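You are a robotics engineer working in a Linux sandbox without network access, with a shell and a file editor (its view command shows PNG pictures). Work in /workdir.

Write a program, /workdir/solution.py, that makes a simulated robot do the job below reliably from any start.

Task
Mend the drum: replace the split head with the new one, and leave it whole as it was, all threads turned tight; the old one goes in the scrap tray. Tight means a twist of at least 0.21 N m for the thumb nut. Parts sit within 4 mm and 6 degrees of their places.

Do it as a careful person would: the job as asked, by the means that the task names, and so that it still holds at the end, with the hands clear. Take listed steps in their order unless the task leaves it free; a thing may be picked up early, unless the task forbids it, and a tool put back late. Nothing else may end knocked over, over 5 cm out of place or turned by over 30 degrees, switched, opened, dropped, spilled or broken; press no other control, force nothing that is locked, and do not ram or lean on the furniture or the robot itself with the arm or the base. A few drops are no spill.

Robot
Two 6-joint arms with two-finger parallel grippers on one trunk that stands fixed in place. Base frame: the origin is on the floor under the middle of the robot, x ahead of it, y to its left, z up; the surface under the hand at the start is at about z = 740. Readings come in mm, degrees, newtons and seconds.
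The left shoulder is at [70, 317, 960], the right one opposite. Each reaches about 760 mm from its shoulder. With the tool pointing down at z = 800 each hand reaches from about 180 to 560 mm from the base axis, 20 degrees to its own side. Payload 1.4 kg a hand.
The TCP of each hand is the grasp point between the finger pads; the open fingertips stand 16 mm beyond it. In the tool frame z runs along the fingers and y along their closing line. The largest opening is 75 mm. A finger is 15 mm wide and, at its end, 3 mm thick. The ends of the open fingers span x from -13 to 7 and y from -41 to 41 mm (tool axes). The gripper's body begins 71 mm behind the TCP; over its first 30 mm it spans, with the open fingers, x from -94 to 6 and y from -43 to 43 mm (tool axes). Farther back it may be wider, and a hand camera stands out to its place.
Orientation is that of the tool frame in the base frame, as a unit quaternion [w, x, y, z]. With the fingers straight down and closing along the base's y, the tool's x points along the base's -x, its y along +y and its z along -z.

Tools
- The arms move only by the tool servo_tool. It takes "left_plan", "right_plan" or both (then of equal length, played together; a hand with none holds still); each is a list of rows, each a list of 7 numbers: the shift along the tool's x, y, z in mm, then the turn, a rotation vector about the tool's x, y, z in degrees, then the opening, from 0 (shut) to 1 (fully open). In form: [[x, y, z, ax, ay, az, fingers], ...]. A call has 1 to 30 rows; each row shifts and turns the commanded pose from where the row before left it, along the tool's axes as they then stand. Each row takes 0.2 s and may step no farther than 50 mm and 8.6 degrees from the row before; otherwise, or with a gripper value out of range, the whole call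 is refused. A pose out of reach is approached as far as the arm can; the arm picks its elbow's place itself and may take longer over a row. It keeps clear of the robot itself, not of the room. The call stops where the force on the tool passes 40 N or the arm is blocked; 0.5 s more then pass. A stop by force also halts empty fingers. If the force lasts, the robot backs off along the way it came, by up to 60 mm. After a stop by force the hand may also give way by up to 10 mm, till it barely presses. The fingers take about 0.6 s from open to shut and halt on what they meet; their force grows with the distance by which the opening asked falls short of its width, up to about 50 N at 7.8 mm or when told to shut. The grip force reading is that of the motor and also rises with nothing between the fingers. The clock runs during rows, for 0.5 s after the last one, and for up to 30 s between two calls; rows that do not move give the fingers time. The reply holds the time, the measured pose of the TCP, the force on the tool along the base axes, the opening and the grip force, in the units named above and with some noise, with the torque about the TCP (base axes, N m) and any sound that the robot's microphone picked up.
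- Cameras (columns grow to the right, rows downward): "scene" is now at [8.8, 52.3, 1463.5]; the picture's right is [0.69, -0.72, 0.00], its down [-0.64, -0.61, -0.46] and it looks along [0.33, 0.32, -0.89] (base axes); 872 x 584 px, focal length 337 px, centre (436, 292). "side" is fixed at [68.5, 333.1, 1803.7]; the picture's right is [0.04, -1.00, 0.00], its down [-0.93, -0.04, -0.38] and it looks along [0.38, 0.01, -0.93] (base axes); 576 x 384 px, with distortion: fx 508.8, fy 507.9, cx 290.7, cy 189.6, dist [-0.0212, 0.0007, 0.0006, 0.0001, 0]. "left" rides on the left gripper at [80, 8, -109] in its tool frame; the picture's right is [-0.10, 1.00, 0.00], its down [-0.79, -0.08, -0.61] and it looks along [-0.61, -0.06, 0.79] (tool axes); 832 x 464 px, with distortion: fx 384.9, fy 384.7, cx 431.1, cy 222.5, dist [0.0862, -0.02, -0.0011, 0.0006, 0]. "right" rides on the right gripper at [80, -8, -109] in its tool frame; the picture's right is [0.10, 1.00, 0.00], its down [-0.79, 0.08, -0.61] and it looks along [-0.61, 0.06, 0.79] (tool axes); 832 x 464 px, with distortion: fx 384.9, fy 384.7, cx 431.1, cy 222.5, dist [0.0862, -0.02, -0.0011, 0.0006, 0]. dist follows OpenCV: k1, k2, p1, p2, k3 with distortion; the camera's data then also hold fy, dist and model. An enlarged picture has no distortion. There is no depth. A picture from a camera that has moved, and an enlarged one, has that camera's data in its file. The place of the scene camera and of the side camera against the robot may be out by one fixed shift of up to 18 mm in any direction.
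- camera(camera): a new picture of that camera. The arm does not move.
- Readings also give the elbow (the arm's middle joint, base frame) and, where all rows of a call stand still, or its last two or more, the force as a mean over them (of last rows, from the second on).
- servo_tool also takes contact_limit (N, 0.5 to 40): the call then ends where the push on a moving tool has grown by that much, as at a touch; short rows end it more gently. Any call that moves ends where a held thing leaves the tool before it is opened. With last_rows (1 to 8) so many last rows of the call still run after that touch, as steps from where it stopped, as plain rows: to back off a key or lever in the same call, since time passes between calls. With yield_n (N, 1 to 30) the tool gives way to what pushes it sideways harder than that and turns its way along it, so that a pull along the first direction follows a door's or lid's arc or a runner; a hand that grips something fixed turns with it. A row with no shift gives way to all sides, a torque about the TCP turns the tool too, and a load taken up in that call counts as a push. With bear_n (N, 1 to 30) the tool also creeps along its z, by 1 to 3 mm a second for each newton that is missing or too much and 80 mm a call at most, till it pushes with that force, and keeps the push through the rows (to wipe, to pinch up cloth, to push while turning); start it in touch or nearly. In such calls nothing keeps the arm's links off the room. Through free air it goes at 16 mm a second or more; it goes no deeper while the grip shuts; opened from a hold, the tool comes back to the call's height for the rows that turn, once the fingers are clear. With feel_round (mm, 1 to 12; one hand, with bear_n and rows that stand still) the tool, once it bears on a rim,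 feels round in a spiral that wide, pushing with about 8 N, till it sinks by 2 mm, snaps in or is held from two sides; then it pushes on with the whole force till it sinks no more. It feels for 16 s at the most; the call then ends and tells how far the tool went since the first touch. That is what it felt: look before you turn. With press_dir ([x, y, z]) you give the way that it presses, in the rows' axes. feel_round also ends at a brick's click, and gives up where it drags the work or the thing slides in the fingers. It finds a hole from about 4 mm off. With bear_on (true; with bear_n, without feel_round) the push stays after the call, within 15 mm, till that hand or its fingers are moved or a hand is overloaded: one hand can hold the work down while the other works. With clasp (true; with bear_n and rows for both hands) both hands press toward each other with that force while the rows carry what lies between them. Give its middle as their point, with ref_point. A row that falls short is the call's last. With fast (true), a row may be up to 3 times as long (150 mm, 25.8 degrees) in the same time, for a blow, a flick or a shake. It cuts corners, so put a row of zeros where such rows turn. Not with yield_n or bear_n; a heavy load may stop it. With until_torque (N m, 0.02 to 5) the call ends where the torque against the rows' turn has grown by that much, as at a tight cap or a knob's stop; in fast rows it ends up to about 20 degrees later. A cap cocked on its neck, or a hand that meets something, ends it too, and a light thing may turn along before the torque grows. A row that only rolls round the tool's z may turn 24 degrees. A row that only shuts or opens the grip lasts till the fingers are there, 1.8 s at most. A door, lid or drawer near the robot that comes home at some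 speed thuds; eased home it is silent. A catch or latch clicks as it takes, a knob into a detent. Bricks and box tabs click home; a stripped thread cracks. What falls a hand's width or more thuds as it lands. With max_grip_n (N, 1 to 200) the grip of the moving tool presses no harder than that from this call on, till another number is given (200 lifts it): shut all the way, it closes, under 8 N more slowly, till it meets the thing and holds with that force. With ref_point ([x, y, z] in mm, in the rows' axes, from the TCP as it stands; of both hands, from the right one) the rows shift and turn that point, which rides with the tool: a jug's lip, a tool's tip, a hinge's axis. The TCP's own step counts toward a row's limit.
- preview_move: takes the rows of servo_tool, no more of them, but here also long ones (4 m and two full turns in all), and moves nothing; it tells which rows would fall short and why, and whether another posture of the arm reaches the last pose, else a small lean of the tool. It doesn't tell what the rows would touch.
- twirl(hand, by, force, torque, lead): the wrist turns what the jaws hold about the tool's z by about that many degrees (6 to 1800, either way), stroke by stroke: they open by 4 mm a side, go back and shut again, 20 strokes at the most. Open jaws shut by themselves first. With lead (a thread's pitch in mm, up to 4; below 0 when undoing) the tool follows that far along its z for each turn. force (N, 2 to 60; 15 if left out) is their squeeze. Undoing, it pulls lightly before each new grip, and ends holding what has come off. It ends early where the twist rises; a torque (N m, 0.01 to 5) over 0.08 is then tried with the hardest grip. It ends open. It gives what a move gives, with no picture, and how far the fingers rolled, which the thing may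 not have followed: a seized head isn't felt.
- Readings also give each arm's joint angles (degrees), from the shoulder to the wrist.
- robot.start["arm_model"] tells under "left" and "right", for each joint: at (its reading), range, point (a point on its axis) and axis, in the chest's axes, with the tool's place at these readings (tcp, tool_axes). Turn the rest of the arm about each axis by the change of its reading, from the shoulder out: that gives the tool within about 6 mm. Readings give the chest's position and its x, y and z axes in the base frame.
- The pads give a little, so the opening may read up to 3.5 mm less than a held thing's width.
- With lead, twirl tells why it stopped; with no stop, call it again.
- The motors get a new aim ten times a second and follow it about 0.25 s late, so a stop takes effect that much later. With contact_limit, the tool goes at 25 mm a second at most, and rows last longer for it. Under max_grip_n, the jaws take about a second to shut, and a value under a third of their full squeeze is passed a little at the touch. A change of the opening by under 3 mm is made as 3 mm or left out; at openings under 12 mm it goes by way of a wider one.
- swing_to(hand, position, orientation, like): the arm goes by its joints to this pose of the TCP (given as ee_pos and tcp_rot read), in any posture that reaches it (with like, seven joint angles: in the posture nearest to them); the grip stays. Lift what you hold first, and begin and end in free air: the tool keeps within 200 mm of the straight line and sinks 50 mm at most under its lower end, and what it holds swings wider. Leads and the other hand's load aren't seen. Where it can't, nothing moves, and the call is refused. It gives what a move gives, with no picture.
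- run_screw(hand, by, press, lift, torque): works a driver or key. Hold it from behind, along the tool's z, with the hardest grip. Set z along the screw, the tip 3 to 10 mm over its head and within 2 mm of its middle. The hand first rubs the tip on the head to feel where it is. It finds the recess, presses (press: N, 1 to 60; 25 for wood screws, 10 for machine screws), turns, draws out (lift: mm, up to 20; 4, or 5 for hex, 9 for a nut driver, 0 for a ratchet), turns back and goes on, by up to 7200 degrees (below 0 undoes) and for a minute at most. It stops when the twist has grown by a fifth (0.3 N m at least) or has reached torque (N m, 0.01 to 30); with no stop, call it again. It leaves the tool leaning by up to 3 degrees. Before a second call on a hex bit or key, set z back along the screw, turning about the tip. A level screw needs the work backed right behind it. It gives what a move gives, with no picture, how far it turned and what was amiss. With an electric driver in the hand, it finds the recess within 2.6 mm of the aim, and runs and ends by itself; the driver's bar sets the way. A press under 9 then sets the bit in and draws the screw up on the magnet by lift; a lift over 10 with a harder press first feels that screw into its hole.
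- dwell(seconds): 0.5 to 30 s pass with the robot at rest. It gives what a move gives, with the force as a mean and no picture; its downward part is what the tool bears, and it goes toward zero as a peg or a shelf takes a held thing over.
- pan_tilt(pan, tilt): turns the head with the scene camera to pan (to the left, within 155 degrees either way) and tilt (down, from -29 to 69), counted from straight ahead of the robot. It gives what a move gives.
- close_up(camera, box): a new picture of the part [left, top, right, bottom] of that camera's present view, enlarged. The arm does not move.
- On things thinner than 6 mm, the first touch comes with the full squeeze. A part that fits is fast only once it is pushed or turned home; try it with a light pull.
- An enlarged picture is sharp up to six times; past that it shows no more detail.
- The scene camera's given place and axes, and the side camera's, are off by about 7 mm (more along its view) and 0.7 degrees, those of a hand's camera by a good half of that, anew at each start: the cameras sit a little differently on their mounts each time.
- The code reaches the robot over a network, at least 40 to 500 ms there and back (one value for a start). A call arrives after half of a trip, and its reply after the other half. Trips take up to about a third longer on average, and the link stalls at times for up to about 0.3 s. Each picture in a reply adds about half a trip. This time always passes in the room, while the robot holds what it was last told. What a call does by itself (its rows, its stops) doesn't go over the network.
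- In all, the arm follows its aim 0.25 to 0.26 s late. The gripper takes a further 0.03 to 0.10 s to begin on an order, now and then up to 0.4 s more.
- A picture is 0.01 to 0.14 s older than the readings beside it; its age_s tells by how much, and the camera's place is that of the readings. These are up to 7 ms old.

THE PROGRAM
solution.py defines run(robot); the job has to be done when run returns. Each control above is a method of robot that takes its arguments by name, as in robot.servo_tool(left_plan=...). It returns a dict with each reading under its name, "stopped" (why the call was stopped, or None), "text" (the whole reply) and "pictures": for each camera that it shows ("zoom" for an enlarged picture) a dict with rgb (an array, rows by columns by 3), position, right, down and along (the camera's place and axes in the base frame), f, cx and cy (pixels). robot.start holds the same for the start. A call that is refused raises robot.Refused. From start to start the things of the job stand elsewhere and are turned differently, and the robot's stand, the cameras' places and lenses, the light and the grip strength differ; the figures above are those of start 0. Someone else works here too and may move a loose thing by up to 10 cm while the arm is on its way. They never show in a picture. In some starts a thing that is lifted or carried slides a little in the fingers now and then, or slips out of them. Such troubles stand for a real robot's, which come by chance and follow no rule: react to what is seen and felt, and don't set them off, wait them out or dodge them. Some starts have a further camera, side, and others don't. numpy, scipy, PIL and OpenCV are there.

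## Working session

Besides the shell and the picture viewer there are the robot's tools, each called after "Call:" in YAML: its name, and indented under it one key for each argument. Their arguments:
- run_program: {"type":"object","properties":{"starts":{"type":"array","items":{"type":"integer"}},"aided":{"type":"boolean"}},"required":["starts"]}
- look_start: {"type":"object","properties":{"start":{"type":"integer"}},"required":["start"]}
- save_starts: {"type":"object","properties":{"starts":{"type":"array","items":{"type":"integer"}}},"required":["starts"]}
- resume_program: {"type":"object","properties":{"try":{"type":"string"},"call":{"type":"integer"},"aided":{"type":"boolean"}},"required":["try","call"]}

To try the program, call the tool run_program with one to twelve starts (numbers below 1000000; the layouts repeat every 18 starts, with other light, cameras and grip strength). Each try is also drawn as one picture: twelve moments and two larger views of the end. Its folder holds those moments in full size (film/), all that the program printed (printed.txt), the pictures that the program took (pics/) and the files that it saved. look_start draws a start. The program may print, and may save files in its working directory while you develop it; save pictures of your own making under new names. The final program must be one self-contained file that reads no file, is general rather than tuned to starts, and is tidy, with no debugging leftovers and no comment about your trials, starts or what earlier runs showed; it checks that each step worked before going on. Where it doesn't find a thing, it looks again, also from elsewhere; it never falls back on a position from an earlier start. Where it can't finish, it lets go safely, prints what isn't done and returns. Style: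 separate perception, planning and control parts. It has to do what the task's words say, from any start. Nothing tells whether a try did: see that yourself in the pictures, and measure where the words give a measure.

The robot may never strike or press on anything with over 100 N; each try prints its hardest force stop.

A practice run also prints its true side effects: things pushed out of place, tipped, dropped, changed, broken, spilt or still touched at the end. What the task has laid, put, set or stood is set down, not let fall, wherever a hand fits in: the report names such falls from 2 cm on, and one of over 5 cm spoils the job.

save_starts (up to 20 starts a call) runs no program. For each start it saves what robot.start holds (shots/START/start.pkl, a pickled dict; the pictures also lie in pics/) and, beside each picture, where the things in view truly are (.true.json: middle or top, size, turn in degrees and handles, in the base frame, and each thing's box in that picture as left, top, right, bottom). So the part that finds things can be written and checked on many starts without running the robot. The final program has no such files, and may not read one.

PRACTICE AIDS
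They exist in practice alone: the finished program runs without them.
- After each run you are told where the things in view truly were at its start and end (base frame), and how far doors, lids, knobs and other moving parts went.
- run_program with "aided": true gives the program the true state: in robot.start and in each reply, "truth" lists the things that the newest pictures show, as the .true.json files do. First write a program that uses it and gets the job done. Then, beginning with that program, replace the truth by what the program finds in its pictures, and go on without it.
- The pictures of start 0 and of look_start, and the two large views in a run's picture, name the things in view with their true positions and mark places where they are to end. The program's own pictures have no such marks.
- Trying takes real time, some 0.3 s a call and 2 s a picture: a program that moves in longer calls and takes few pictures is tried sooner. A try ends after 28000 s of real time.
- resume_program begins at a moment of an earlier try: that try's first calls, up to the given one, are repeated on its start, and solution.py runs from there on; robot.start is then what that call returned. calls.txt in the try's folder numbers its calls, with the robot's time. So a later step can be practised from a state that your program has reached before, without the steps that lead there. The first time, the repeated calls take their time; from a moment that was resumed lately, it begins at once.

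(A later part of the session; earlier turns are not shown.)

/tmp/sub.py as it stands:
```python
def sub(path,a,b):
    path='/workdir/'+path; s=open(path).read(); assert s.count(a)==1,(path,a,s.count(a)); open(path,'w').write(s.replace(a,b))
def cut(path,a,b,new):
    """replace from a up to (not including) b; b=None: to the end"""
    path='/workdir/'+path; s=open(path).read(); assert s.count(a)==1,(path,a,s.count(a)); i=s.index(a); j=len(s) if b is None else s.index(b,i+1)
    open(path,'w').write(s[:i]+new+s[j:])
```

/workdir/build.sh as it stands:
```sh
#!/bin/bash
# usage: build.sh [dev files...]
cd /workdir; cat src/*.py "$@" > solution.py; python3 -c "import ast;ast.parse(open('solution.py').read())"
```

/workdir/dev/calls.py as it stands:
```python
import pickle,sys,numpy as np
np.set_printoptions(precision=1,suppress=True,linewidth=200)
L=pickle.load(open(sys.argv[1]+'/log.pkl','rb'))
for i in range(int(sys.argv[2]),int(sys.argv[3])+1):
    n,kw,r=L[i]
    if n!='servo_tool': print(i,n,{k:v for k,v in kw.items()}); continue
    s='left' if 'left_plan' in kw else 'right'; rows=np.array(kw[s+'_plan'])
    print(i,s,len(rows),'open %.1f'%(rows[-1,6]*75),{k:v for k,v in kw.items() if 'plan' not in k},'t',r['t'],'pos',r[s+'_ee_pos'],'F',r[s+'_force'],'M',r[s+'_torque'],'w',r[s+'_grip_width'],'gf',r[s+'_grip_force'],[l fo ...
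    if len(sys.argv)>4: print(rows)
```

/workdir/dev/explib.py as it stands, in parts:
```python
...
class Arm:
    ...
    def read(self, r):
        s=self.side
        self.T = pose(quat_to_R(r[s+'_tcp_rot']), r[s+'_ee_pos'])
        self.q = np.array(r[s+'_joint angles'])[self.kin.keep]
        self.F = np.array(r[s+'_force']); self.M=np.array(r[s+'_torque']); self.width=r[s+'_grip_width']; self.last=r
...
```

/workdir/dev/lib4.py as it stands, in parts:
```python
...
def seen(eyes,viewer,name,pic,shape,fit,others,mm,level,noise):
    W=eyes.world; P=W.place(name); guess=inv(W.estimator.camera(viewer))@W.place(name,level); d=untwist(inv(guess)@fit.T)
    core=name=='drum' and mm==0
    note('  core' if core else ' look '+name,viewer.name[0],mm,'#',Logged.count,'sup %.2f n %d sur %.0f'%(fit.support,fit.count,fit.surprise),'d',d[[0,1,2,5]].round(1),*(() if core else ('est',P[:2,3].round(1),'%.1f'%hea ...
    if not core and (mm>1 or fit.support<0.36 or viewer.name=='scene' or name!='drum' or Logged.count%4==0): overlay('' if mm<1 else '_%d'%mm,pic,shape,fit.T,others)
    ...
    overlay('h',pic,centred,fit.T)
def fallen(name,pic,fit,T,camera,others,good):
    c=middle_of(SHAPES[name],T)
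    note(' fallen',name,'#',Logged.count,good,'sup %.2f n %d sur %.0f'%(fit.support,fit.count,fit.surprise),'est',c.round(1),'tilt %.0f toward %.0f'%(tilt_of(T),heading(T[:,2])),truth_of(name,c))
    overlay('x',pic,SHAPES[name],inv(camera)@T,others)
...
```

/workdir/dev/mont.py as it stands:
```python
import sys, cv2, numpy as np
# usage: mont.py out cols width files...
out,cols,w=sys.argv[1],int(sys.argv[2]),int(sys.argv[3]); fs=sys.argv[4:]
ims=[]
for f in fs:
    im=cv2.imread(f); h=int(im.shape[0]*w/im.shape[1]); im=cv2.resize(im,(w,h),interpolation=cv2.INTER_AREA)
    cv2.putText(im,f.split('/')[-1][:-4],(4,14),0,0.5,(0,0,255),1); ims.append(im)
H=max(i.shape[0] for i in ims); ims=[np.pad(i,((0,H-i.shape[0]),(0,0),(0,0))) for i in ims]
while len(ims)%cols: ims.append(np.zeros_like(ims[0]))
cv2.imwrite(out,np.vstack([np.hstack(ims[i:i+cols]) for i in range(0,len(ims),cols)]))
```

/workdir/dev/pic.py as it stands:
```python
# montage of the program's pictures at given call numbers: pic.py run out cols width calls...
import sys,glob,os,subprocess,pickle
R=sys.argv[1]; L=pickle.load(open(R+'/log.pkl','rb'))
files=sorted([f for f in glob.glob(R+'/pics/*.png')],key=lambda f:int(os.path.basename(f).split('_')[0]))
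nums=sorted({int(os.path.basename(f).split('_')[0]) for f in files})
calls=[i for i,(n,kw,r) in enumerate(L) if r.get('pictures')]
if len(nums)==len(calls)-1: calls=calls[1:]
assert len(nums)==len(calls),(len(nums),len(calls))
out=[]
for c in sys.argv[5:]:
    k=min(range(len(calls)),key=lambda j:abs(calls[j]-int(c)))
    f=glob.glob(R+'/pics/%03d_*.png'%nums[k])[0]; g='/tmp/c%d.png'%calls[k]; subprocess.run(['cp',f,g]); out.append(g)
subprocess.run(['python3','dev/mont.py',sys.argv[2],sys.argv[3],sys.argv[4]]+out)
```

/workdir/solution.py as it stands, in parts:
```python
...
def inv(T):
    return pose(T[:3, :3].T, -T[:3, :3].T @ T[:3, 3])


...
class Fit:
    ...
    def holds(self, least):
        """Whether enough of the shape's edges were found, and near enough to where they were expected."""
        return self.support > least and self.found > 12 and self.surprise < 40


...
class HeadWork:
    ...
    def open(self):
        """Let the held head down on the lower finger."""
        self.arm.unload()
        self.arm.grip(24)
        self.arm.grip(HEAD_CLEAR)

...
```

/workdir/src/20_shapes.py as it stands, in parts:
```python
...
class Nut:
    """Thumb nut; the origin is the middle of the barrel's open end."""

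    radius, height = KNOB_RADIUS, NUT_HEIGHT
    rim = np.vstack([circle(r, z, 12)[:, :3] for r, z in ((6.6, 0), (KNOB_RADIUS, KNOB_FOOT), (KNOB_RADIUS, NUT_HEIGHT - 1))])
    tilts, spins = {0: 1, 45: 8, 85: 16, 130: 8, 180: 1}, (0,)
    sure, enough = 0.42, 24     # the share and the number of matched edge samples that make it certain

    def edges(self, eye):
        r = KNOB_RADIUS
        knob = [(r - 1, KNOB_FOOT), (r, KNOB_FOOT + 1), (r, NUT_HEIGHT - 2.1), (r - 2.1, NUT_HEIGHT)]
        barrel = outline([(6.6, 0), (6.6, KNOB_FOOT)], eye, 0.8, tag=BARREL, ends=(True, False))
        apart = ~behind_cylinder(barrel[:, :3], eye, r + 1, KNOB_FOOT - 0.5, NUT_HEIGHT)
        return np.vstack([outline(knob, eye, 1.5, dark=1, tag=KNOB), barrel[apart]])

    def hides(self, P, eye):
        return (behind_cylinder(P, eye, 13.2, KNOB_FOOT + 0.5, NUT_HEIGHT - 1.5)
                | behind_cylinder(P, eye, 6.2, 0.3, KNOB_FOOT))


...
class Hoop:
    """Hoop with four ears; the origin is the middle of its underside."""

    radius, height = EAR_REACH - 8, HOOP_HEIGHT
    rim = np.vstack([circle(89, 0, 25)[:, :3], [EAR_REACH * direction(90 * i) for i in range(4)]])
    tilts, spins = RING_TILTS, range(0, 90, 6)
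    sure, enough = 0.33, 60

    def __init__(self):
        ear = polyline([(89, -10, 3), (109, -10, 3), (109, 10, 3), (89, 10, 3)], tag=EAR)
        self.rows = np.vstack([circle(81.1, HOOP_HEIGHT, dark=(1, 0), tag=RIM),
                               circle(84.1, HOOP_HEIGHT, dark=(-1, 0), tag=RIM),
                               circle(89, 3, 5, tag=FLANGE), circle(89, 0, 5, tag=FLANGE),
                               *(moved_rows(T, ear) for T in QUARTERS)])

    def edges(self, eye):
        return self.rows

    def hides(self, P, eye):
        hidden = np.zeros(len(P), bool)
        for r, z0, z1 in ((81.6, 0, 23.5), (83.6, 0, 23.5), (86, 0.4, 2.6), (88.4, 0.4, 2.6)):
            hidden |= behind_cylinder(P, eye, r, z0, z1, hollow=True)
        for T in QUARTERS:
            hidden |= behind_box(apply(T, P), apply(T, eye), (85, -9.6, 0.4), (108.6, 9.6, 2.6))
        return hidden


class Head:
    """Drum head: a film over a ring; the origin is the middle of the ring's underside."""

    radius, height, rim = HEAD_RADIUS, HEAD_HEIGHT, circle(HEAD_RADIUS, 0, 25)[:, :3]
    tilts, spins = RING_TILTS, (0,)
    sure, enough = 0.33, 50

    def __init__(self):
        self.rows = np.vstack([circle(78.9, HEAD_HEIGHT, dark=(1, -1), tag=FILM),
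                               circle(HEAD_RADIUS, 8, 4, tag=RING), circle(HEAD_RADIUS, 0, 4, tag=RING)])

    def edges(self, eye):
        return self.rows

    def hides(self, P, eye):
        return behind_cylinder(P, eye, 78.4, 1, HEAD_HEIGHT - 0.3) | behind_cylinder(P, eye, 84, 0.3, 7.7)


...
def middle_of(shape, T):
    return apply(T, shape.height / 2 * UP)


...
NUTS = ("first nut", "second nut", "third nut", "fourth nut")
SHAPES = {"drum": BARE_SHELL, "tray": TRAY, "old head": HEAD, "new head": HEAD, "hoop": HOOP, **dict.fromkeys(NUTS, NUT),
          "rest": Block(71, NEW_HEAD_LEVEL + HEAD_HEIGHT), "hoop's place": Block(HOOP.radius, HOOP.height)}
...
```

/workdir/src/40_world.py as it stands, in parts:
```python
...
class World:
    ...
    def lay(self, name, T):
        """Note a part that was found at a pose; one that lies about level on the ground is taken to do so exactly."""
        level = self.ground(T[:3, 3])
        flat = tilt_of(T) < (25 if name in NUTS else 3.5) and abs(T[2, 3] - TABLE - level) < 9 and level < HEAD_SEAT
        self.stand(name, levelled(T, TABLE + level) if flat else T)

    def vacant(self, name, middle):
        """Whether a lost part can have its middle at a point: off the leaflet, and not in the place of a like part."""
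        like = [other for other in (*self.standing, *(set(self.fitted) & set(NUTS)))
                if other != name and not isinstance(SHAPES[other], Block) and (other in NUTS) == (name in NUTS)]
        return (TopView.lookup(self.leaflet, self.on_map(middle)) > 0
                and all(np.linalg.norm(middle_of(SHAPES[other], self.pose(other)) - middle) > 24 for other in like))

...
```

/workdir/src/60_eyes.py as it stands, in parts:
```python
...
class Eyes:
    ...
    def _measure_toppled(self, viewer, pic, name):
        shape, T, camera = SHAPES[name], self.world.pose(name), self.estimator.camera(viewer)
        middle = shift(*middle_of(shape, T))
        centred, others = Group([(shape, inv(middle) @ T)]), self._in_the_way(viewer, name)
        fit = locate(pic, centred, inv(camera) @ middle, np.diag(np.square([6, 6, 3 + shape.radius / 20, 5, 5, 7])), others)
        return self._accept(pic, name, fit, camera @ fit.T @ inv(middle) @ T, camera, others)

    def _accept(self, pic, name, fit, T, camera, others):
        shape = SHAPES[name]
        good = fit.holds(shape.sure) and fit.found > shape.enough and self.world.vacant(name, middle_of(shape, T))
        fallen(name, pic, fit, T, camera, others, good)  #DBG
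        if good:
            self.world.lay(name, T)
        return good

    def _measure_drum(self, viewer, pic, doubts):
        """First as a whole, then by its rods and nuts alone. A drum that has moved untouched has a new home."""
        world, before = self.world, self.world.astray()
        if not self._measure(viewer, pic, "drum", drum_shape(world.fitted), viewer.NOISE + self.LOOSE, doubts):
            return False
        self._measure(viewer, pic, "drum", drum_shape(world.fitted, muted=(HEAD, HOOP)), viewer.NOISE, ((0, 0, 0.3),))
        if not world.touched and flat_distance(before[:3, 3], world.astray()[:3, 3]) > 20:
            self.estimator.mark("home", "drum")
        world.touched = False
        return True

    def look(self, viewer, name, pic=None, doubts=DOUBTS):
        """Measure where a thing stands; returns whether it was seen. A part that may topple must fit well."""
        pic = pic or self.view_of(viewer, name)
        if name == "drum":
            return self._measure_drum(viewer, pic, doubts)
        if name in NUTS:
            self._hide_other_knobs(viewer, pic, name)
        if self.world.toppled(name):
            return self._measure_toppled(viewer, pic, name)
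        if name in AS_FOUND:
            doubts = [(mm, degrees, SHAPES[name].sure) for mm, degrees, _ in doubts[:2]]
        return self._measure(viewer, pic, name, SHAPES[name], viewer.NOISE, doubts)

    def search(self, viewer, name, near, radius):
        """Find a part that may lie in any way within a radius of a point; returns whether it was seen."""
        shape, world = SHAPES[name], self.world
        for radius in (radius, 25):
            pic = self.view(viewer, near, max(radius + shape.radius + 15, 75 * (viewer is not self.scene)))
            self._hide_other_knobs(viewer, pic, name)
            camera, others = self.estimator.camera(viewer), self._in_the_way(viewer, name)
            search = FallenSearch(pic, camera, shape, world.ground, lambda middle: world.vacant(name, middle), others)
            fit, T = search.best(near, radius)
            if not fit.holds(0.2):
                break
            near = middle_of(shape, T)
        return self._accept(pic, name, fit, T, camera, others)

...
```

```bash
cd /workdir && cat > /tmp/e6.py <<'E'
exec(open('/tmp/sub.py').read())
S='src/20_shapes.py'
sub(S,'''    sure, enough = 0.42, 24     # the share and the number of matched edge samples that make it certain
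''','''    likely, sure = 0.36, 0.52   # shares of its edges that must match: where it is expected, and anywhere else
''')
sub(S,'    sure, enough = 0.33, 60\n','    likely, sure = 0.3, 0.35\n')
sub(S,'    sure, enough = 0.33, 50\n','    likely, sure = 0.3, 0.35\n')
Y='src/60_eyes.py'
sub(Y,'''        return self._accept(pic, name, fit, camera @ fit.T @ inv(middle) @ T, camera, others)
''','''        T = camera @ fit.T @ inv(middle) @ T
        fallen(name, pic, fit, T, camera, others)  #DBG
        return self._accept(name, fit, T, shape.likely)
''')
cut(Y,'    def _accept','    def _measure_drum','''    def _accept(self, name, fit, T, least):
        good = fit.holds(least) and fit.count > (50 if name in NUTS else 140) and self.world.vacant(name, middle_of(SHAPES[name], T))
        if good:
            self.world.lay(name, T)
        return good

''')
sub(Y,'SHAPES[name].sure) for mm','SHAPES[name].likely) for mm')
sub(Y,'''            if not fit.holds(0.2):
                break
            near = middle_of(shape, T)
        return self._accept(pic, name, fit, T, camera, others)''','''            fallen(name, pic, fit, T, camera, others)  #DBG
            if not fit.holds(0.2):
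                break
            near = middle_of(shape, T)
        return self._accept(name, fit, T, shape.sure)''')
sub('dev/lib4.py','def fallen(name,pic,fit,T,camera,others,good):','def fallen(name,pic,fit,T,camera,others):')
sub('dev/lib4.py',"Logged.count,good,'sup","Logged.count,'sup")
E
python3 /tmp/e6.py; python3 dev/mock.py 1 | cut -c1-300; bash build.sh dev/lib4.py; python3 -m pyflakes solution.py 2>&1 | head
```

```text
1 t 1404 cpu 29 lllrlllllrrlll hoop take [(-3, 'l'), (2, 'l'), (3, 'l')]
python3.13: No module named pyflakes
```

Call:
run_program:
  starts: [1,2,4,5]
  aided: true

```text
start 1: the program ran to its end; ended at 1915 s after 908 calls; force stops 0; side effects: none; picture: runs/020_start1/film.png
truly, at the start (base frame, mm): new head middle [609.0, 120.0, 779.0], turned -131.0 degrees; drum hoop middle [417.0, 7.0, 821.0], turned -135.0 degrees; thumb nut middle [417.0, -92.0, 831.0], turned -135.0 degrees; thumb nut middle [516.0, 7.0, 831.0], turned -135.0 degrees; thumb nut middle [417.0, 106.0, 831.0], turned -135.0 degrees; thumb nut middle [318.0, 7.0, 831.0], turned -135.0 degrees; split head middle [417.0, 7.0, 809.0], turned -135.0 degrees; scrap tray top [258.0, -286.0, 744.0], turned -137.0 degrees; small drum shell middle [417.0, 7.0, 783.0], turned -135.0 degrees; scrap tray middle [258.0, -286.0, 755.0], turned -137.0 degrees
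truly, at the end (base frame, mm): new head middle [411.0, 28.0, 809.0], turned -169.0 degrees; drum hoop middle [410.0, 29.0, 821.0], turned -143.0 degrees; thumb nut middle [398.0, -70.0, 830.0], turned 59.0 degrees; thumb nut middle [509.0, 14.0, 830.0], turned -27.0 degrees; thumb nut middle [424.0, 126.0, 831.0], turned -11.0 degrees; thumb nut middle [313.0, 41.0, 830.0], turned 69.0 degrees; split head middle [251.0, -318.0, 752.0], turned -169.0 degrees; scrap tray top [258.0, -286.0, 744.0], turned -137.0 degrees; scrap tray middle [258.0, -286.0, 755.0], turned -137.0 degrees
Trying again: the fingers did not get round what they should grip
The drum is mended.

start 2: the program ran to its end; ended at 2334 s after 1235 calls; force stops 0; side effects: wd shell was pushed out of place; picture: runs/020_start2/film.png
truly, at the start (base frame, mm): new head middle [409.0, 398.0, 779.0], turned -10.0 degrees; drum hoop middle [488.0, 64.0, 821.0], turned -45.0 degrees; thumb nut middle [587.0, 64.0, 831.0], turned -45.0 degrees; thumb nut middle [488.0, 163.0, 831.0], turned -45.0 degrees; thumb nut middle [389.0, 64.0, 831.0], turned -45.0 degrees; thumb nut middle [488.0, -35.0, 831.0], turned -45.0 degrees; split head middle [488.0, 64.0, 809.0], turned -45.0 degrees; scrap tray top [739.0, -88.0, 744.0], turned -42.0 degrees; small drum shell middle [488.0, 64.0, 783.0], turned -45.0 degrees; head rest middle [409.0, 398.0, 762.0], turned -10.0 degrees
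truly, at the end (base frame, mm): new head middle [315.0, 166.0, 809.0], turned -18.0 degrees; drum hoop middle [314.0, 167.0, 821.0], turned -22.0 degrees; thumb nut middle [406.0, 204.0, 830.0], turned -140.0 degrees; thumb nut middle [276.0, 256.0, 830.0], turned 77.0 degrees; thumb nut middle [224.0, 126.0, 830.0], turned 161.0 degrees; thumb nut middle [354.0, 74.0, 830.0], turned -108.0 degrees; split head middle [776.0, -89.0, 752.0], turned -2.0 degrees; scrap tray top [756.0, -106.0, 744.0], turned -34.0 degrees; head rest middle [409.0, 398.0, 762.0], turned -10.0 degrees; harmonica middle [-201.0, -739.0, 860.0], turned 125.0 degrees
Trying again: the fingers did not get round what they should grip
Trying again: the fingers did not get round what they should grip
Trying again: the fingers did not get round what they should grip
Trying again: the fingers did not get round what they should grip
Trying again: the fingers did not get round what they should grip
Trying again: a pose is beyond the left arm's reach
Trying again: the drum is not seen where it was
Trying again: the drum is not seen where it was
Stopped because the drum has crept from its place. Not done: check the drum.

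start 4: the program ran to its end; ended at 2025 s after 901 calls; force stops 0; side effects: none; picture: runs/020_start4/film.png
truly, at the start (base frame, mm): new head middle [641.0, 64.0, 779.0], turned -154.0 degrees; drum hoop middle [382.0, -28.0, 821.0], turned -135.0 degrees; thumb nut middle [382.0, -127.0, 831.0], turned -135.0 degrees; thumb nut middle [481.0, -28.0, 831.0], turned -135.0 degrees; thumb nut middle [382.0, 71.0, 831.0], turned -135.0 degrees; thumb nut middle [283.0, -28.0, 831.0], turned -135.0 degrees; split head middle [382.0, -28.0, 809.0], turned -135.0 degrees; scrap tray top [262.0, -305.0, 744.0], turned -161.0 degrees; small drum shell middle [382.0, -28.0, 783.0], turned -135.0 degrees; scrap tray middle [262.0, -305.0, 755.0], turned -161.0 degrees; leaflet middle [706.0, -272.0, 873.0], turned -135.0 degrees
truly, at the end (base frame, mm): new head middle [383.0, -26.0, 809.0], turned 150.0 degrees; drum hoop middle [384.0, -25.0, 821.0], turned -136.0 degrees; thumb nut middle [382.0, -126.0, 831.0], turned -177.0 degrees; thumb nut middle [482.0, -28.0, 830.0], turned 49.0 degrees; thumb nut middle [385.0, 72.0, 830.0], turned 44.0 degrees; thumb nut middle [284.0, -25.0, 830.0], turned 109.0 degrees; split head middle [255.0, -336.0, 752.0], turned -135.0 degrees; scrap tray top [262.0, -305.0, 744.0], turned -161.0 degrees; scrap tray middle [262.0, -305.0, 755.0], turned -161.0 degrees
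The drum is mended.

start 5: the program ran to its end; ended at 1561 s after 846 calls; force stops 0; side effects: wd shell was pushed out of place; picture: runs/020_start5/film.png
truly, at the start (base frame, mm): new head middle [682.0, 12.0, 779.0], turned -157.0 degrees; drum hoop middle [346.0, -64.0, 821.0], turned -135.0 degrees; thumb nut middle [346.0, -163.0, 831.0], turned -135.0 degrees; thumb nut middle [445.0, -64.0, 831.0], turned -135.0 degrees; thumb nut middle [346.0, 35.0, 831.0], turned -135.0 degrees; thumb nut middle [247.0, -64.0, 831.0], turned -135.0 degrees; split head middle [346.0, -64.0, 809.0], turned -135.0 degrees; scrap tray top [295.0, -348.0, 744.0], turned -123.0 degrees; small drum shell middle [346.0, -64.0, 783.0], turned -135.0 degrees; scrap tray middle [295.0, -348.0, 755.0], turned -123.0 degrees
truly, at the end (base frame, mm): new head middle [269.0, -159.0, 809.0], turned 147.0 degrees; drum hoop middle [268.0, -158.0, 821.0], turned -151.0 degrees; thumb nut middle [444.0, -203.0, 758.0], turned 171.0 degrees; thumb nut middle [456.0, -59.0, 754.0], turned 135.0 degrees; thumb nut middle [297.0, -64.0, 831.0], turned -126.0 degrees; thumb nut middle [53.0, -339.0, 754.0], turned 60.0 degrees; split head middle [283.0, -414.0, 752.0], turned -110.0 degrees; scrap tray top [266.0, -398.0, 744.0], turned -109.0 degrees; scrap tray middle [266.0, -398.0, 755.0], turned -109.0 degrees
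Trying again: the old head is not between the fingers
Trying again: the old head is not between the fingers
Trying again: the fingers did not get round the old head
Trying again: the fingers did not get round the old head
Trying again: the hoop does not go over the rods
Trying again: out of reach
Trying again: out of reach
Trying again: out of reach
Trying again: the first nut is not between the fingers
Trying again: the first nut is not between the fingers
Trying again: the first nut is not between the fingers
Trying again: the first nut is not between the fingers
Trying again: the first nut is not between the fingers
Trying again: the first nut is not between the fingers
Trying again: the first nut is not between the fingers
Stopped because the first nut is not between the fingers. Not done: put the thumb nuts back, tighten the thumb nuts, check the drum.
```

```bash
cd /workdir; for s in 1 2 4 5; do echo "== $s"; grep -h "CHECKPOINT\|MISHAP\|END\|astray" runs/020_start$s/notes.txt | cut -c1-170; done
```

```text
== 1
CHECKPOINT 0 0 find the parts t 0 real 0
CHECKPOINT 1 16 take the thumb nuts off t 24.3 real 30
CHECKPOINT 2 361 take the hoop off t 779.8 real 1219
CHECKPOINT 3 373 put the split head in the scrap tray t 816.9 real 1284
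CHECKPOINT 4 394 lay the new head on the shell t 864.4 real 1357
CHECKPOINT 5 425 put the hoop back t 923.4 real 1449
CHECKPOINT 6 452 put the thumb nuts back t 975.1 real 1542
MISHAP # 564 settle < pick_up < fetch < fit_nuts | the fingers did not get round what they should grip
CHECKPOINT 7 772 tighten the thumb nuts t 1636.5 real 2739
CHECKPOINT 8 901 check the drum t 1900.5 real 3550
astray [-6.46 20.95] -7.83139687961719
END t 1915.4 real 3574 cpu 252 {'servo_tool': (599, 2960), 'pan_tilt': (13, 31), 'camera': (206, 205), 'close_up': (90, 120)}
== 2
CHECKPOINT 0 0 find the parts t 0 real 0
CHECKPOINT 1 16 take the thumb nuts off t 24.2 real 33
CHECKPOINT 2 403 take the hoop off t 783.5 real 1266
CHECKPOINT 3 416 put the split head in the scrap tray t 818.1 real 1322
CHECKPOINT 4 439 lay the new head on the shell t 870.0 real 1393
CHECKPOINT 5 470 put the hoop back t 924.6 real 1480
CHECKPOINT 6 532 put the thumb nuts back t 1022.1 real 1666
MISHAP # 730 settle < regrip < run_down < fit_nuts | the fingers did not get round what they should grip
MISHAP # 778 settle < regrip < run_down < fit_nuts | the fingers did not get round what they should grip
MISHAP # 845 settle < regrip < run_down < fit_nuts | the fingers did not get round what they should grip
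MISHAP # 886 settle < regrip < run_down < fit_nuts | the fingers did not get round what they should grip
MISHAP # 949 settle < regrip < approach < run_down < fit_nuts | the fingers did not get round what they should grip
MISHAP # 985 play < stroke < run_down < fit_nuts | a pose is beyond the left arm's reach
CHECKPOINT 7 1036 tighten the thumb nuts t 1925.0 real 3249
MISHAP # 1067 confirm < approach < tighten < tighten_nuts | the drum is not seen where it was
MISHAP # 1095 confirm < approach < tighten < tighten_nuts | the drum is not seen where it was
CHECKPOINT 8 1228 check the drum t 2320.6 real 4678
astray [100.38 173.38] 23.26967065365534
END t 2333.8 real 4700 cpu 328 {'servo_tool': (818, 3899), 'pan_tilt': (32, 58), 'camera': (244, 238), 'close_up': (141, 169)}
== 4
CHECKPOINT 0 0 find the parts t 0 real 0
CHECKPOINT 1 16 take the thumb nuts off t 28.3 real 36
CHECKPOINT 2 349 take the hoop off t 788.7 real 1158
CHECKPOINT 3 363 put the split head in the scrap tray t 834.4 real 1238
CHECKPOINT 4 385 lay the new head on the shell t 890.3 real 1321
CHECKPOINT 5 416 put the hoop back t 955.6 real 1421
CHECKPOINT 6 446 put the thumb nuts back t 1016.1 real 1533
CHECKPOINT 7 733 tighten the thumb nuts t 1673.0 real 2680
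CHECKPOINT 8 894 check the drum t 2007.2 real 3701
astray [1.8  1.62] -0.9232030187026582
END t 2025.0 real 3726 cpu 262 {'servo_tool': (597, 3043), 'pan_tilt': (8, 19), 'camera': (200, 229), 'close_up': (96, 166)}
== 5
CHECKPOINT 0 0 find the parts t 0 real 0
CHECKPOINT 1 16 take the thumb nuts off t 25.8 real 32
CHECKPOINT 2 322 take the hoop off t 676.4 real 1024
CHECKPOINT 3 334 put the split head in the scrap tray t 707.0 real 1065
MISHAP # 340 check_load < lift < take_from_shell < scrap_old_head | the old head is not between the fingers
MISHAP # 366 check_load < lift < take_from_shell < scrap_old_head | the old head is not between the fingers
MISHAP # 391 enter < take_from_shell < scrap_old_head | the fingers did not get round the old head
MISHAP # 414 enter < take_from_shell < scrap_old_head | the fingers did not get round the old head
CHECKPOINT 4 454 lay the new head on the shell t 896.9 real 1306
CHECKPOINT 5 486 put the hoop back t 956.7 real 1391
MISHAP # 542 put_on < fit_hoop | the hoop does not go over the rods
CHECKPOINT 6 566 put the thumb nuts back t 1075.9 real 1626
MISHAP # 635 _send < play < glide < settle < pick_up < fetch < fit_nuts | out of reach
MISHAP # 652 _send < play < travel < pick_up < fetch < fit_nuts | out of reach
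MISHAP # 670 _send < play < travel < pick_up < fetch < fit_nuts | out of reach
MISHAP # 710 stroke < run_down < fit_nuts | the first nut is not between the fingers
MISHAP # 734 stroke < run_down < fit_nuts | the first nut is not between the fingers
MISHAP # 755 stroke < run_down < fit_nuts | the first nut is not between the fingers
MISHAP # 777 stroke < run_down < fit_nuts | the first nut is not between the fingers
MISHAP # 799 stroke < run_down < fit_nuts | the first nut is not between the fingers
MISHAP # 821 stroke < run_down < fit_nuts | the first nut is not between the fingers
MISHAP # 843 stroke < run_down < fit_nuts | the first nut is not between the fingers
END t 1560.5 real 2266 cpu 200 {'servo_tool': (467, 1673), 'pan_tilt': (79, 113), 'camera': (155, 144), 'close_up': (145, 129)}
```

```bash
cd /workdir && cat dev/track.py; python3 dev/track.py runs/020_start2 shell | awk '{printf "%s; ", $0} END {print ""}' | cut -c1-5000
```

```text
# list changes in the true state of things over the calls of a run
import pickle,sys,numpy as np
L=pickle.load(open(sys.argv[1]+'/log.pkl','rb')); want=sys.argv[2]; lo=int(sys.argv[3]) if len(sys.argv)>3 else 0; hi=int(sys.argv[4]) if len(sys.argv)>4 else 9999
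known=[]
for i,(n,kw,r) in enumerate(L):
    t=r.get('truth'); t=t['things'] if isinstance(t,dict) else t
    if not r.get('pictures'): continue
    for x in t or []:
        if want in x['name'] and 'centre' in x:
            c=np.array(x['centre'])
            if not any(np.linalg.norm(c-k)<4 and abs(x['tilt']-tl)<5 for k,tl in known):
                known.append((c,x['tilt']))
                if lo<=i<=hi: print(i,n,x['name'],c,x['yaw'],x['tilt'])
0 start small drum shell [488.  64. 783.] -45.0 0; 135 camera small drum shell [485.  61. 783.] -41.0 0; 425 camera small drum shell [487.  57. 793.] -38.0 7; 429 camera small drum shell [471.  59. 783.] -37.0 0; 568 camera small drum shell [470.  64. 783.] -41.0 0; 574 camera small drum shell [470.  73. 783.] -48.0 0; 586 camera small drum shell [472.  77. 783.] -50.0 0; 598 camera small drum shell [472.  82. 783.] -53.0 0; 607 camera small drum shell [473.  86. 783.] -56.0 0; 883 camera small drum shell [476.  75. 783.] -47.0 0; 912 camera small drum shell [475.  96. 783.] -58.0 0; 972 camera small drum shell [478.  93. 783.] -56.0 0; 977 camera small drum shell [484.  88. 783.] -50.0 0; 1012 camera small drum shell [485.  84. 783.] -49.0 0; 1067 camera small drum shell [ 192. -496.  933.] -118.0 11; 1083 camera small drum shell [348.  75. 811.] -4.0 13; 1085 camera small drum shell [407. -68. 798.] 56.0 13; 1087 camera small drum shell [316. 157. 783.] -21.0 0; 1193 close_up small drum shell [315. 163. 783.] -23.0 0; 
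```

```bash
cd /workdir && awk '/CHECKPOINT 7/,/MISHAP # 1095/' runs/020_start2/notes.txt | grep -v "^  core" | cut -c1-210 | head -70
```

```text
CHECKPOINT 7 1036 tighten the thumb nuts t 1925.0 real 3249
NUT 2 right 16 -40 110 t 1925.0
   route 0 0.0
 look drum r 0.4 # 1038 sup 0.46 n 456 sur 2 d [-1.1 -1.5 -0.2 -0.7] est [480.3  84. ] 84.5 true [485, 84, 783] -50 0
 look drum r 0.4 # 1040 sup 0.42 n 974 sur 5 d [ 1.4  0.8  1.1 -1.1] est [481.   83.1] 84.3 true [485, 84, 783] -50 0
 look drum r 0.4 # 1042 sup 0.44 n 767 sur 1 d [-0.6  0.5  0.   0. ] est [481.   83.1] 84.4 true [485, 84, 783] -50 0
   settle miss [-2.88 -1.57 -2.82] lead [0. 0. 0.]
   stroke -54.9 -> 0.80  homing [ 2.55 -4.54] end miss [ 0.37 -2.81  1.58] w 27.7 Mz 0.11 F [6.  4.6 1.2]
 look drum s 0.4 # 1046 sup 0.46 n 1001 sur 1 d [ 0.5 -0.8  0.1  0.6] est [481.1  82.9] 84.3 true [486, 83, 783] -49 0
   stroke -54.6 -> 0.65  homing [ 2.07 -4.53] end miss [-0.92 -1.4   1.13] w 27.7 Mz 0.06 F [-3.3 -1.1  0.7]
 look drum s 0.4 # 1048 sup 0.49 n 880 sur 1 d [ 0.4  0.  -0.1  0.1] est [482.   83.1] 84.9 true [486, 83, 783] -49 0
   stroke -40.1 -> 0.54  homing [ 1.46 -3.33] end miss [-1.18 -0.96  0.39] w 27.7 Mz 0.05 F [-7.  -4.4  1.3]
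 look drum s 0.4 # 1050 sup 0.46 n 1052 sur 0 d [ 0.1  0.2 -0.2 -0. ] est [482.3  83.1] 84.9 true [486, 83, 783] -49 0
 look drum r 0.4 # 1052 sup 0.44 n 756 sur 2 d [-1.4  0.4  0.1  0.3] est [482.3  83.1] 84.9 true [486, 83, 783] -49 0
   settle miss [ 0.45 -1.26  3.19] lead [1.44 0.78 1.41]
   stroke -54.9 -> 0.39  homing [ 1.97 -4.42] end miss [-0.05 -2.    0.29] w 27.9 Mz 0.1 F [2.4 3.  0.5]
 look drum s 0.4 # 1055 sup 0.45 n 1000 sur 0 d [ 0.1 -0.3 -0.1  0.4] est [482.2  82.7] 85.0 true [487, 82, 783] -49 0
   stroke -54.9 -> 0.23  homing [ 1.68 -4.33] end miss [-1.08 -1.17  0.83] w 27.9 Mz 0.07 F [-1.5 -0.1  0.4]
 look drum s 0.4 # 1057 sup 0.48 n 868 sur 1 d [ 0.1 -0.2 -0.2  0.2] est [482.7  82.6] 85.4 true [487, 82, 783] -48 0
   # 1058 servo_tool ['stopped in row 5 (right hand): the torque grew by the amount asked; the commanded pose is now the measured one']
   stroke -10.8 -> 0.20 True homing [ 1.1  -3.08] end miss [1.85 0.23 0.  ] w 27.9 Mz -0.35 F [4.8 4.4 2.5]
 look drum s 0.4 # 1059 sup 0.48 n 825 sur 1 d [ 1.   0.2 -0.4 -0.8] est [483.1  82.3] 85.6 true [487, 83, 783] -49 0
   stroke -1.6 -> 0.20  homing [ 0.21 -0.5 ] end miss [-0.02 -0.74  1.05] w 27.9 Mz 0.59 F [-5.5 -5.6  0.5]
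   twist 0.59 true [479, -16, 830] -136 0 true [487, 83, 783] -49 0
 look drum r 0.4 # 1062 sup 0.36 n 441 sur 5 d [ 3.   0.1  1.6 -0.4] est [482.8  83.1] 84.7 true [485, 84, 785] -51 1
   route 1 0.0
NUT 0 left 0 -120 90 t 1832.1
   route 0 0.0
 look drum l 0.4 # 1067 sup 0.02 n 721 sur 1 d [ 2.3 -0.5 -0.3  0.1] est [481.8  84.8] 84.3 true [192, -496, 933] -118 11
 look drum l 6 # 1067 sup 0.05 n 875 sur 65 d [-48.3 -14.9   1.2  -4.2] est [481.8  84.8] 84.3 true [192, -496, 933] -118 11
 look drum l 40 # 1067 sup 0.08 n 533 sur 18 d [-146.4  -45.7   -0.1  -27.9] est [481.8  84.8] 84.3 true [192, -496, 933] -118 11
MISHAP # 1067 confirm < approach < tighten < tighten_nuts | the drum is not seen where it was
   route 0 0.0
 look drum s 0.4 # 1072 sup 0.00 n 1180 sur 1 d [ 2.1 -0.6  0.1  0.6] est [481.8  84.8] 84.3 true [192, -496, 933] -118 11
 look drum s 6 # 1072 sup 0.00 n 1149 sur 10 d [ 11.1 -12.9   0.2  -9.8] est [481.8  84.8] 84.3 true [192, -496, 933] -118 11
 look drum s 40 # 1072 sup 0.04 n 1066 sur 11 d [-89.  -67.9   0.   27. ] est [481.8  84.8] 84.3 true [192, -496, 933] -118 11
 look drum s 0.4 # 1073 sup 0.02 n 1181 sur 10 d [ 5.2 -6.   0.6  1.1] est [481.8  84.8] 84.3 true [192, -496, 933] -118 11
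 look drum s 6 # 1073 sup 0.03 n 1197 sur 82 d [-24.  -54.9   0.8   1.6] est [481.8  84.8] 84.3 true [192, -496, 933] -118 11
 look drum s 40 # 1073 sup 0.14 n 1084 sur 27 d [-175.6   98.6    0.1   19.5] est [481.8  84.8] 84.3 true [192, -496, 933] -118 11
   route 0 0.0
 look drum l 0.4 # 1075 sup 0.05 n 1014 sur 6 d [-2.5 -5.6  1.   1.4] est [481.8  84.8] 84.3 true [192, -496, 933] -118 11
 look drum l 6 # 1075 sup 0.08 n 1002 sur 30 d [-14.2 -30.4   1.8   7.5] est [481.8  84.8] 84.3 true [192, -496, 933] -118 11
 look drum l 40 # 1075 sup 0.14 n 1007 sur 9 d [-108.8   49.6   -0.1    2.6] est [481.8  84.8] 84.3 true [192, -496, 933] -118 11
   route 0 0.0
 look drum l 0.4 # 1077 sup 0.01 n 904 sur 26 d [  8.8 -11.4   1.    1.1] est [481.8  84.8] 84.3 true [192, -496, 932] -118 11
 look drum l 6 # 1077 sup 0.08 n 799 sur 77 d [  9.  -56.4   1.5   6.7] est [481.8  84.8] 84.3 true [192, -496, 932] -118 11
 look drum l 40 # 1077 sup 0.10 n 806 sur 9 d [   2.4 -115.5    0.4   -8.2] est [481.8  84.8] 84.3 true [192, -496, 932] -118 11
   route 0 0.0
 look drum l 0.4 # 1079 sup 0.05 n 901 sur 39 d [-15.6   8.5   1.6  -1.5] est [481.8  84.8] 84.3 true [192, -496, 932] -118 11
 look drum l 6 # 1079 sup 0.09 n 1059 sur 83 d [-47.2 -36.1   2.1   5.6] est [481.8  84.8] 84.3 true [192, -496, 932] -118 11
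 look drum l 40 # 1079 sup 0.15 n 833 sur 8 d [-104.2  -22.6   -0.   -12.2] est [481.8  84.8] 84.3 true [192, -496, 932] -118 11
   route 0 0.0
   route 0 0.0
 look drum r 0.4 # 1083 sup 0.03 n 775 sur 32 d [  5.7 -14.5   1.4   0.5] est [481.8  84.8] 84.3 true [348, 75, 811] -4 13
 look drum r 6 # 1083 sup 0.07 n 695 sur 19 d [  8.2 -27.3   0.6  -1.6] est [481.8  84.8] 84.3 true [348, 75, 811] -4 13
 look drum r 40 # 1083 sup 0.06 n 602 sur 6 d [-96.    7.3  -0.2   8.3] est [481.8  84.8] 84.3 true [348, 75, 811] -4 13
   route 0 0.0
 look drum r 0.4 # 1085 sup 0.08 n 764 sur 43 d [-16.4  -4.9  -2.    0.9] est [481.8  84.8] 84.3 true [407, -68, 798] 56 13
 look drum r 6 # 1085 sup 0.09 n 736 sur 15 d [-22.5   1.1  -0.4   8.6] est [481.8  84.8] 84.3 true [407, -68, 798] 56 13
 look drum r 40 # 1085 sup 0.16 n 986 sur 73 d [305.8 118.8   1.5 -24.5] est [481.8  84.8] 84.3 true [407, -68, 798] 56 13
   route 0 0.0
 look drum r 0.4 # 1087 sup 0.10 n 877 sur 12 d [ 9.8  1.1 -0.3 -0.2] est [481.8  84.8] 84.3 true [316, 157, 783] -21 0
 look drum r 6 # 1087 sup 0.08 n 1040 sur 56 d [-30.4  37.5  -1.3   5.7] est [481.8  84.8] 84.3 true [316, 157, 783] -21 0
 look drum r 40 # 1087 sup 0.12 n 1036 sur 135 d [-110.1 -443.9    1.    23.5] est [481.8  84.8] 84.3 true [316, 157, 783] -21 0
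   route 0 0.0
 look tray s 0.4 # 1091 sup 0.16 n 359 sur 1 d [ 0.6 -0.1  0.3  0.1] est [734.  -90.2] 47.2 
 look tray s 6 # 1091 sup 0.43 n 359 sur 22 d [ -2.3 -24.8  -0.4   7.8] est [734.  -90.2] 47.2 
 look old head s 0.4 # 1092 sup 0.12 n 330 sur 0 d [-0.  -0.2 -0.  -0. ] est [759.9 -79. ] 0.0 true [776, -89, 752] -2 0
 look old head s 6 # 1092 sup 0.56 n 330 sur 8 d [  9.8 -12.5   0.4  -0. ] est [759.9 -79. ] 0.0 true [776, -89, 752] -2 0
NUT 0 left 0 -120 90 t 2034.7
```

```bash
cd /workdir && python3 dev/pic.py runs/020_start2 view/a.png 4 400 1038 1042 1055 1060 1062 1064 1067 1072 1083 1085 1087 1090; python3 dev/calls.py runs/020_start2 1050 1072 | cut -c1-200
```

```text
1050 close_up {'camera': 'scene', 'box': [374, 222, 493, 341]}
1051 right 12 open 42.0 {'fast': True} t 1955.1 pos [478.3, -19.0, 865.3] F [-7.0, -4.4, -0.4] M [-0.01, -0.06, -0.05] w 41.8 gf 0.1 []
1052 camera {'camera': 'right'}
1053 right 4 open 42.0 {} t 1957.2 pos [479.5, -19.9, 850.0] F [5.2, 3.7, 1.1] M [-0.07, 0.01, -0.04] w 41.8 gf 0.2 []
1054 right 14 open 24.0 {'fast': False, 'until_torque': 0.25} t 1961.6 pos [478.1, -20.5, 849.7] F [2.4, 3.0, 0.5] M [-0.04, -0.38, 0.1] w 27.9 gf 34.8 []
1055 close_up {'camera': 'scene', 'box': [374, 223, 493, 341]}
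1056 right 12 open 24.0 {'fast': False, 'until_torque': 0.25} t 1965.7 pos [477.9, -18.4, 849.1] F [-1.5, -0.1, 0.4] M [-0.13, -0.06, 0.07] w 27.9 gf 34.5 []
1057 close_up {'camera': 'scene', 'box': [375, 222, 493, 341]}
1058 right 9 open 24.0 {'fast': False, 'until_torque': 0.25} t 1968.2 pos [476.1, -16.5, 849.2] F [4.8, 4.4, 2.5] M [-0.19, -0.23, -0.35] w 27.9 gf 34.8 ['stopped in row 5 (right hand): the torque gre
1059 close_up {'camera': 'scene', 'box': [375, 222, 493, 341]}
1060 right 4 open 24.0 {'fast': False} t 1970.6 pos [476.2, -16.8, 848.7] F [-5.5, -5.6, 0.5] M [0.13, 0.06, 0.59] w 27.9 gf 35.0 []
1061 right 6 open 42.0 {'fast': True} t 1973.0 pos [470.2, -19.6, 854.2] F [-8.8, -6.4, -7.4] M [-0.17, -0.02, -0.06] w 42.0 gf 1.1 []
1062 camera {'camera': 'right'}
1063 right 30 open 42.0 {} t 1980.7 pos [155.6, -536.4, 1022.3] F [2.3, -3.5, -8.3] M [-0.45, 1.19, -0.09] w 42.0 gf 1.0 []
1064 right 3 open 42.0 {} t 1981.9 pos [111.1, -524.5, 1019.9] F [2.3, -3.3, -9.8] M [-0.34, 1.23, -0.1] w 42.0 gf 0.8 []
1065 left 30 open 42.0 {} t 1988.9 pos [497.5, 176.4, 883.3] F [-2.6, 1.7, 0.0] M [0.03, 0.03, 0.07] w 42.2 gf 0.2 []
1066 left 1 open 42.0 {} t 1989.6 pos [497.5, 176.4, 883.3] F [-2.7, 0.9, 0.4] M [0.0, 0.02, 0.08] w 42.2 gf 0.1 []
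1067 camera {'camera': 'left'}
1068 left 1 open 42.0 {} t 1992.7 pos [497.9, 177.2, 884.1] F [-5.7, 1.1, -1.7] M [0.04, -0.02, 0.06] w 42.2 gf 0.1 []
1069 left 1 open 58.2 {} t 1994.5 pos [497.7, 176.6, 884.6] F [0.8, -0.7, 0.3] M [0.03, 0.01, 0.02] w 58.3 gf 0.1 []
1070 left 7 open 58.2 {} t 1996.4 pos [499.0, 187.2, 910.3] F [0.0, -1.7, -2.0] M [-0.05, -0.05, 0.0] w 58.3 gf 0.0 []
1071 left 27 open 58.2 {} t 2002.4 pos [122.8, 522.6, 1037.4] F [0.2, 0.8, 1.5] M [-0.01, -0.04, -0.04] w 58.3 gf 0.1 []
1072 close_up {'camera': 'scene', 'box': [374, 223, 492, 341]}
```

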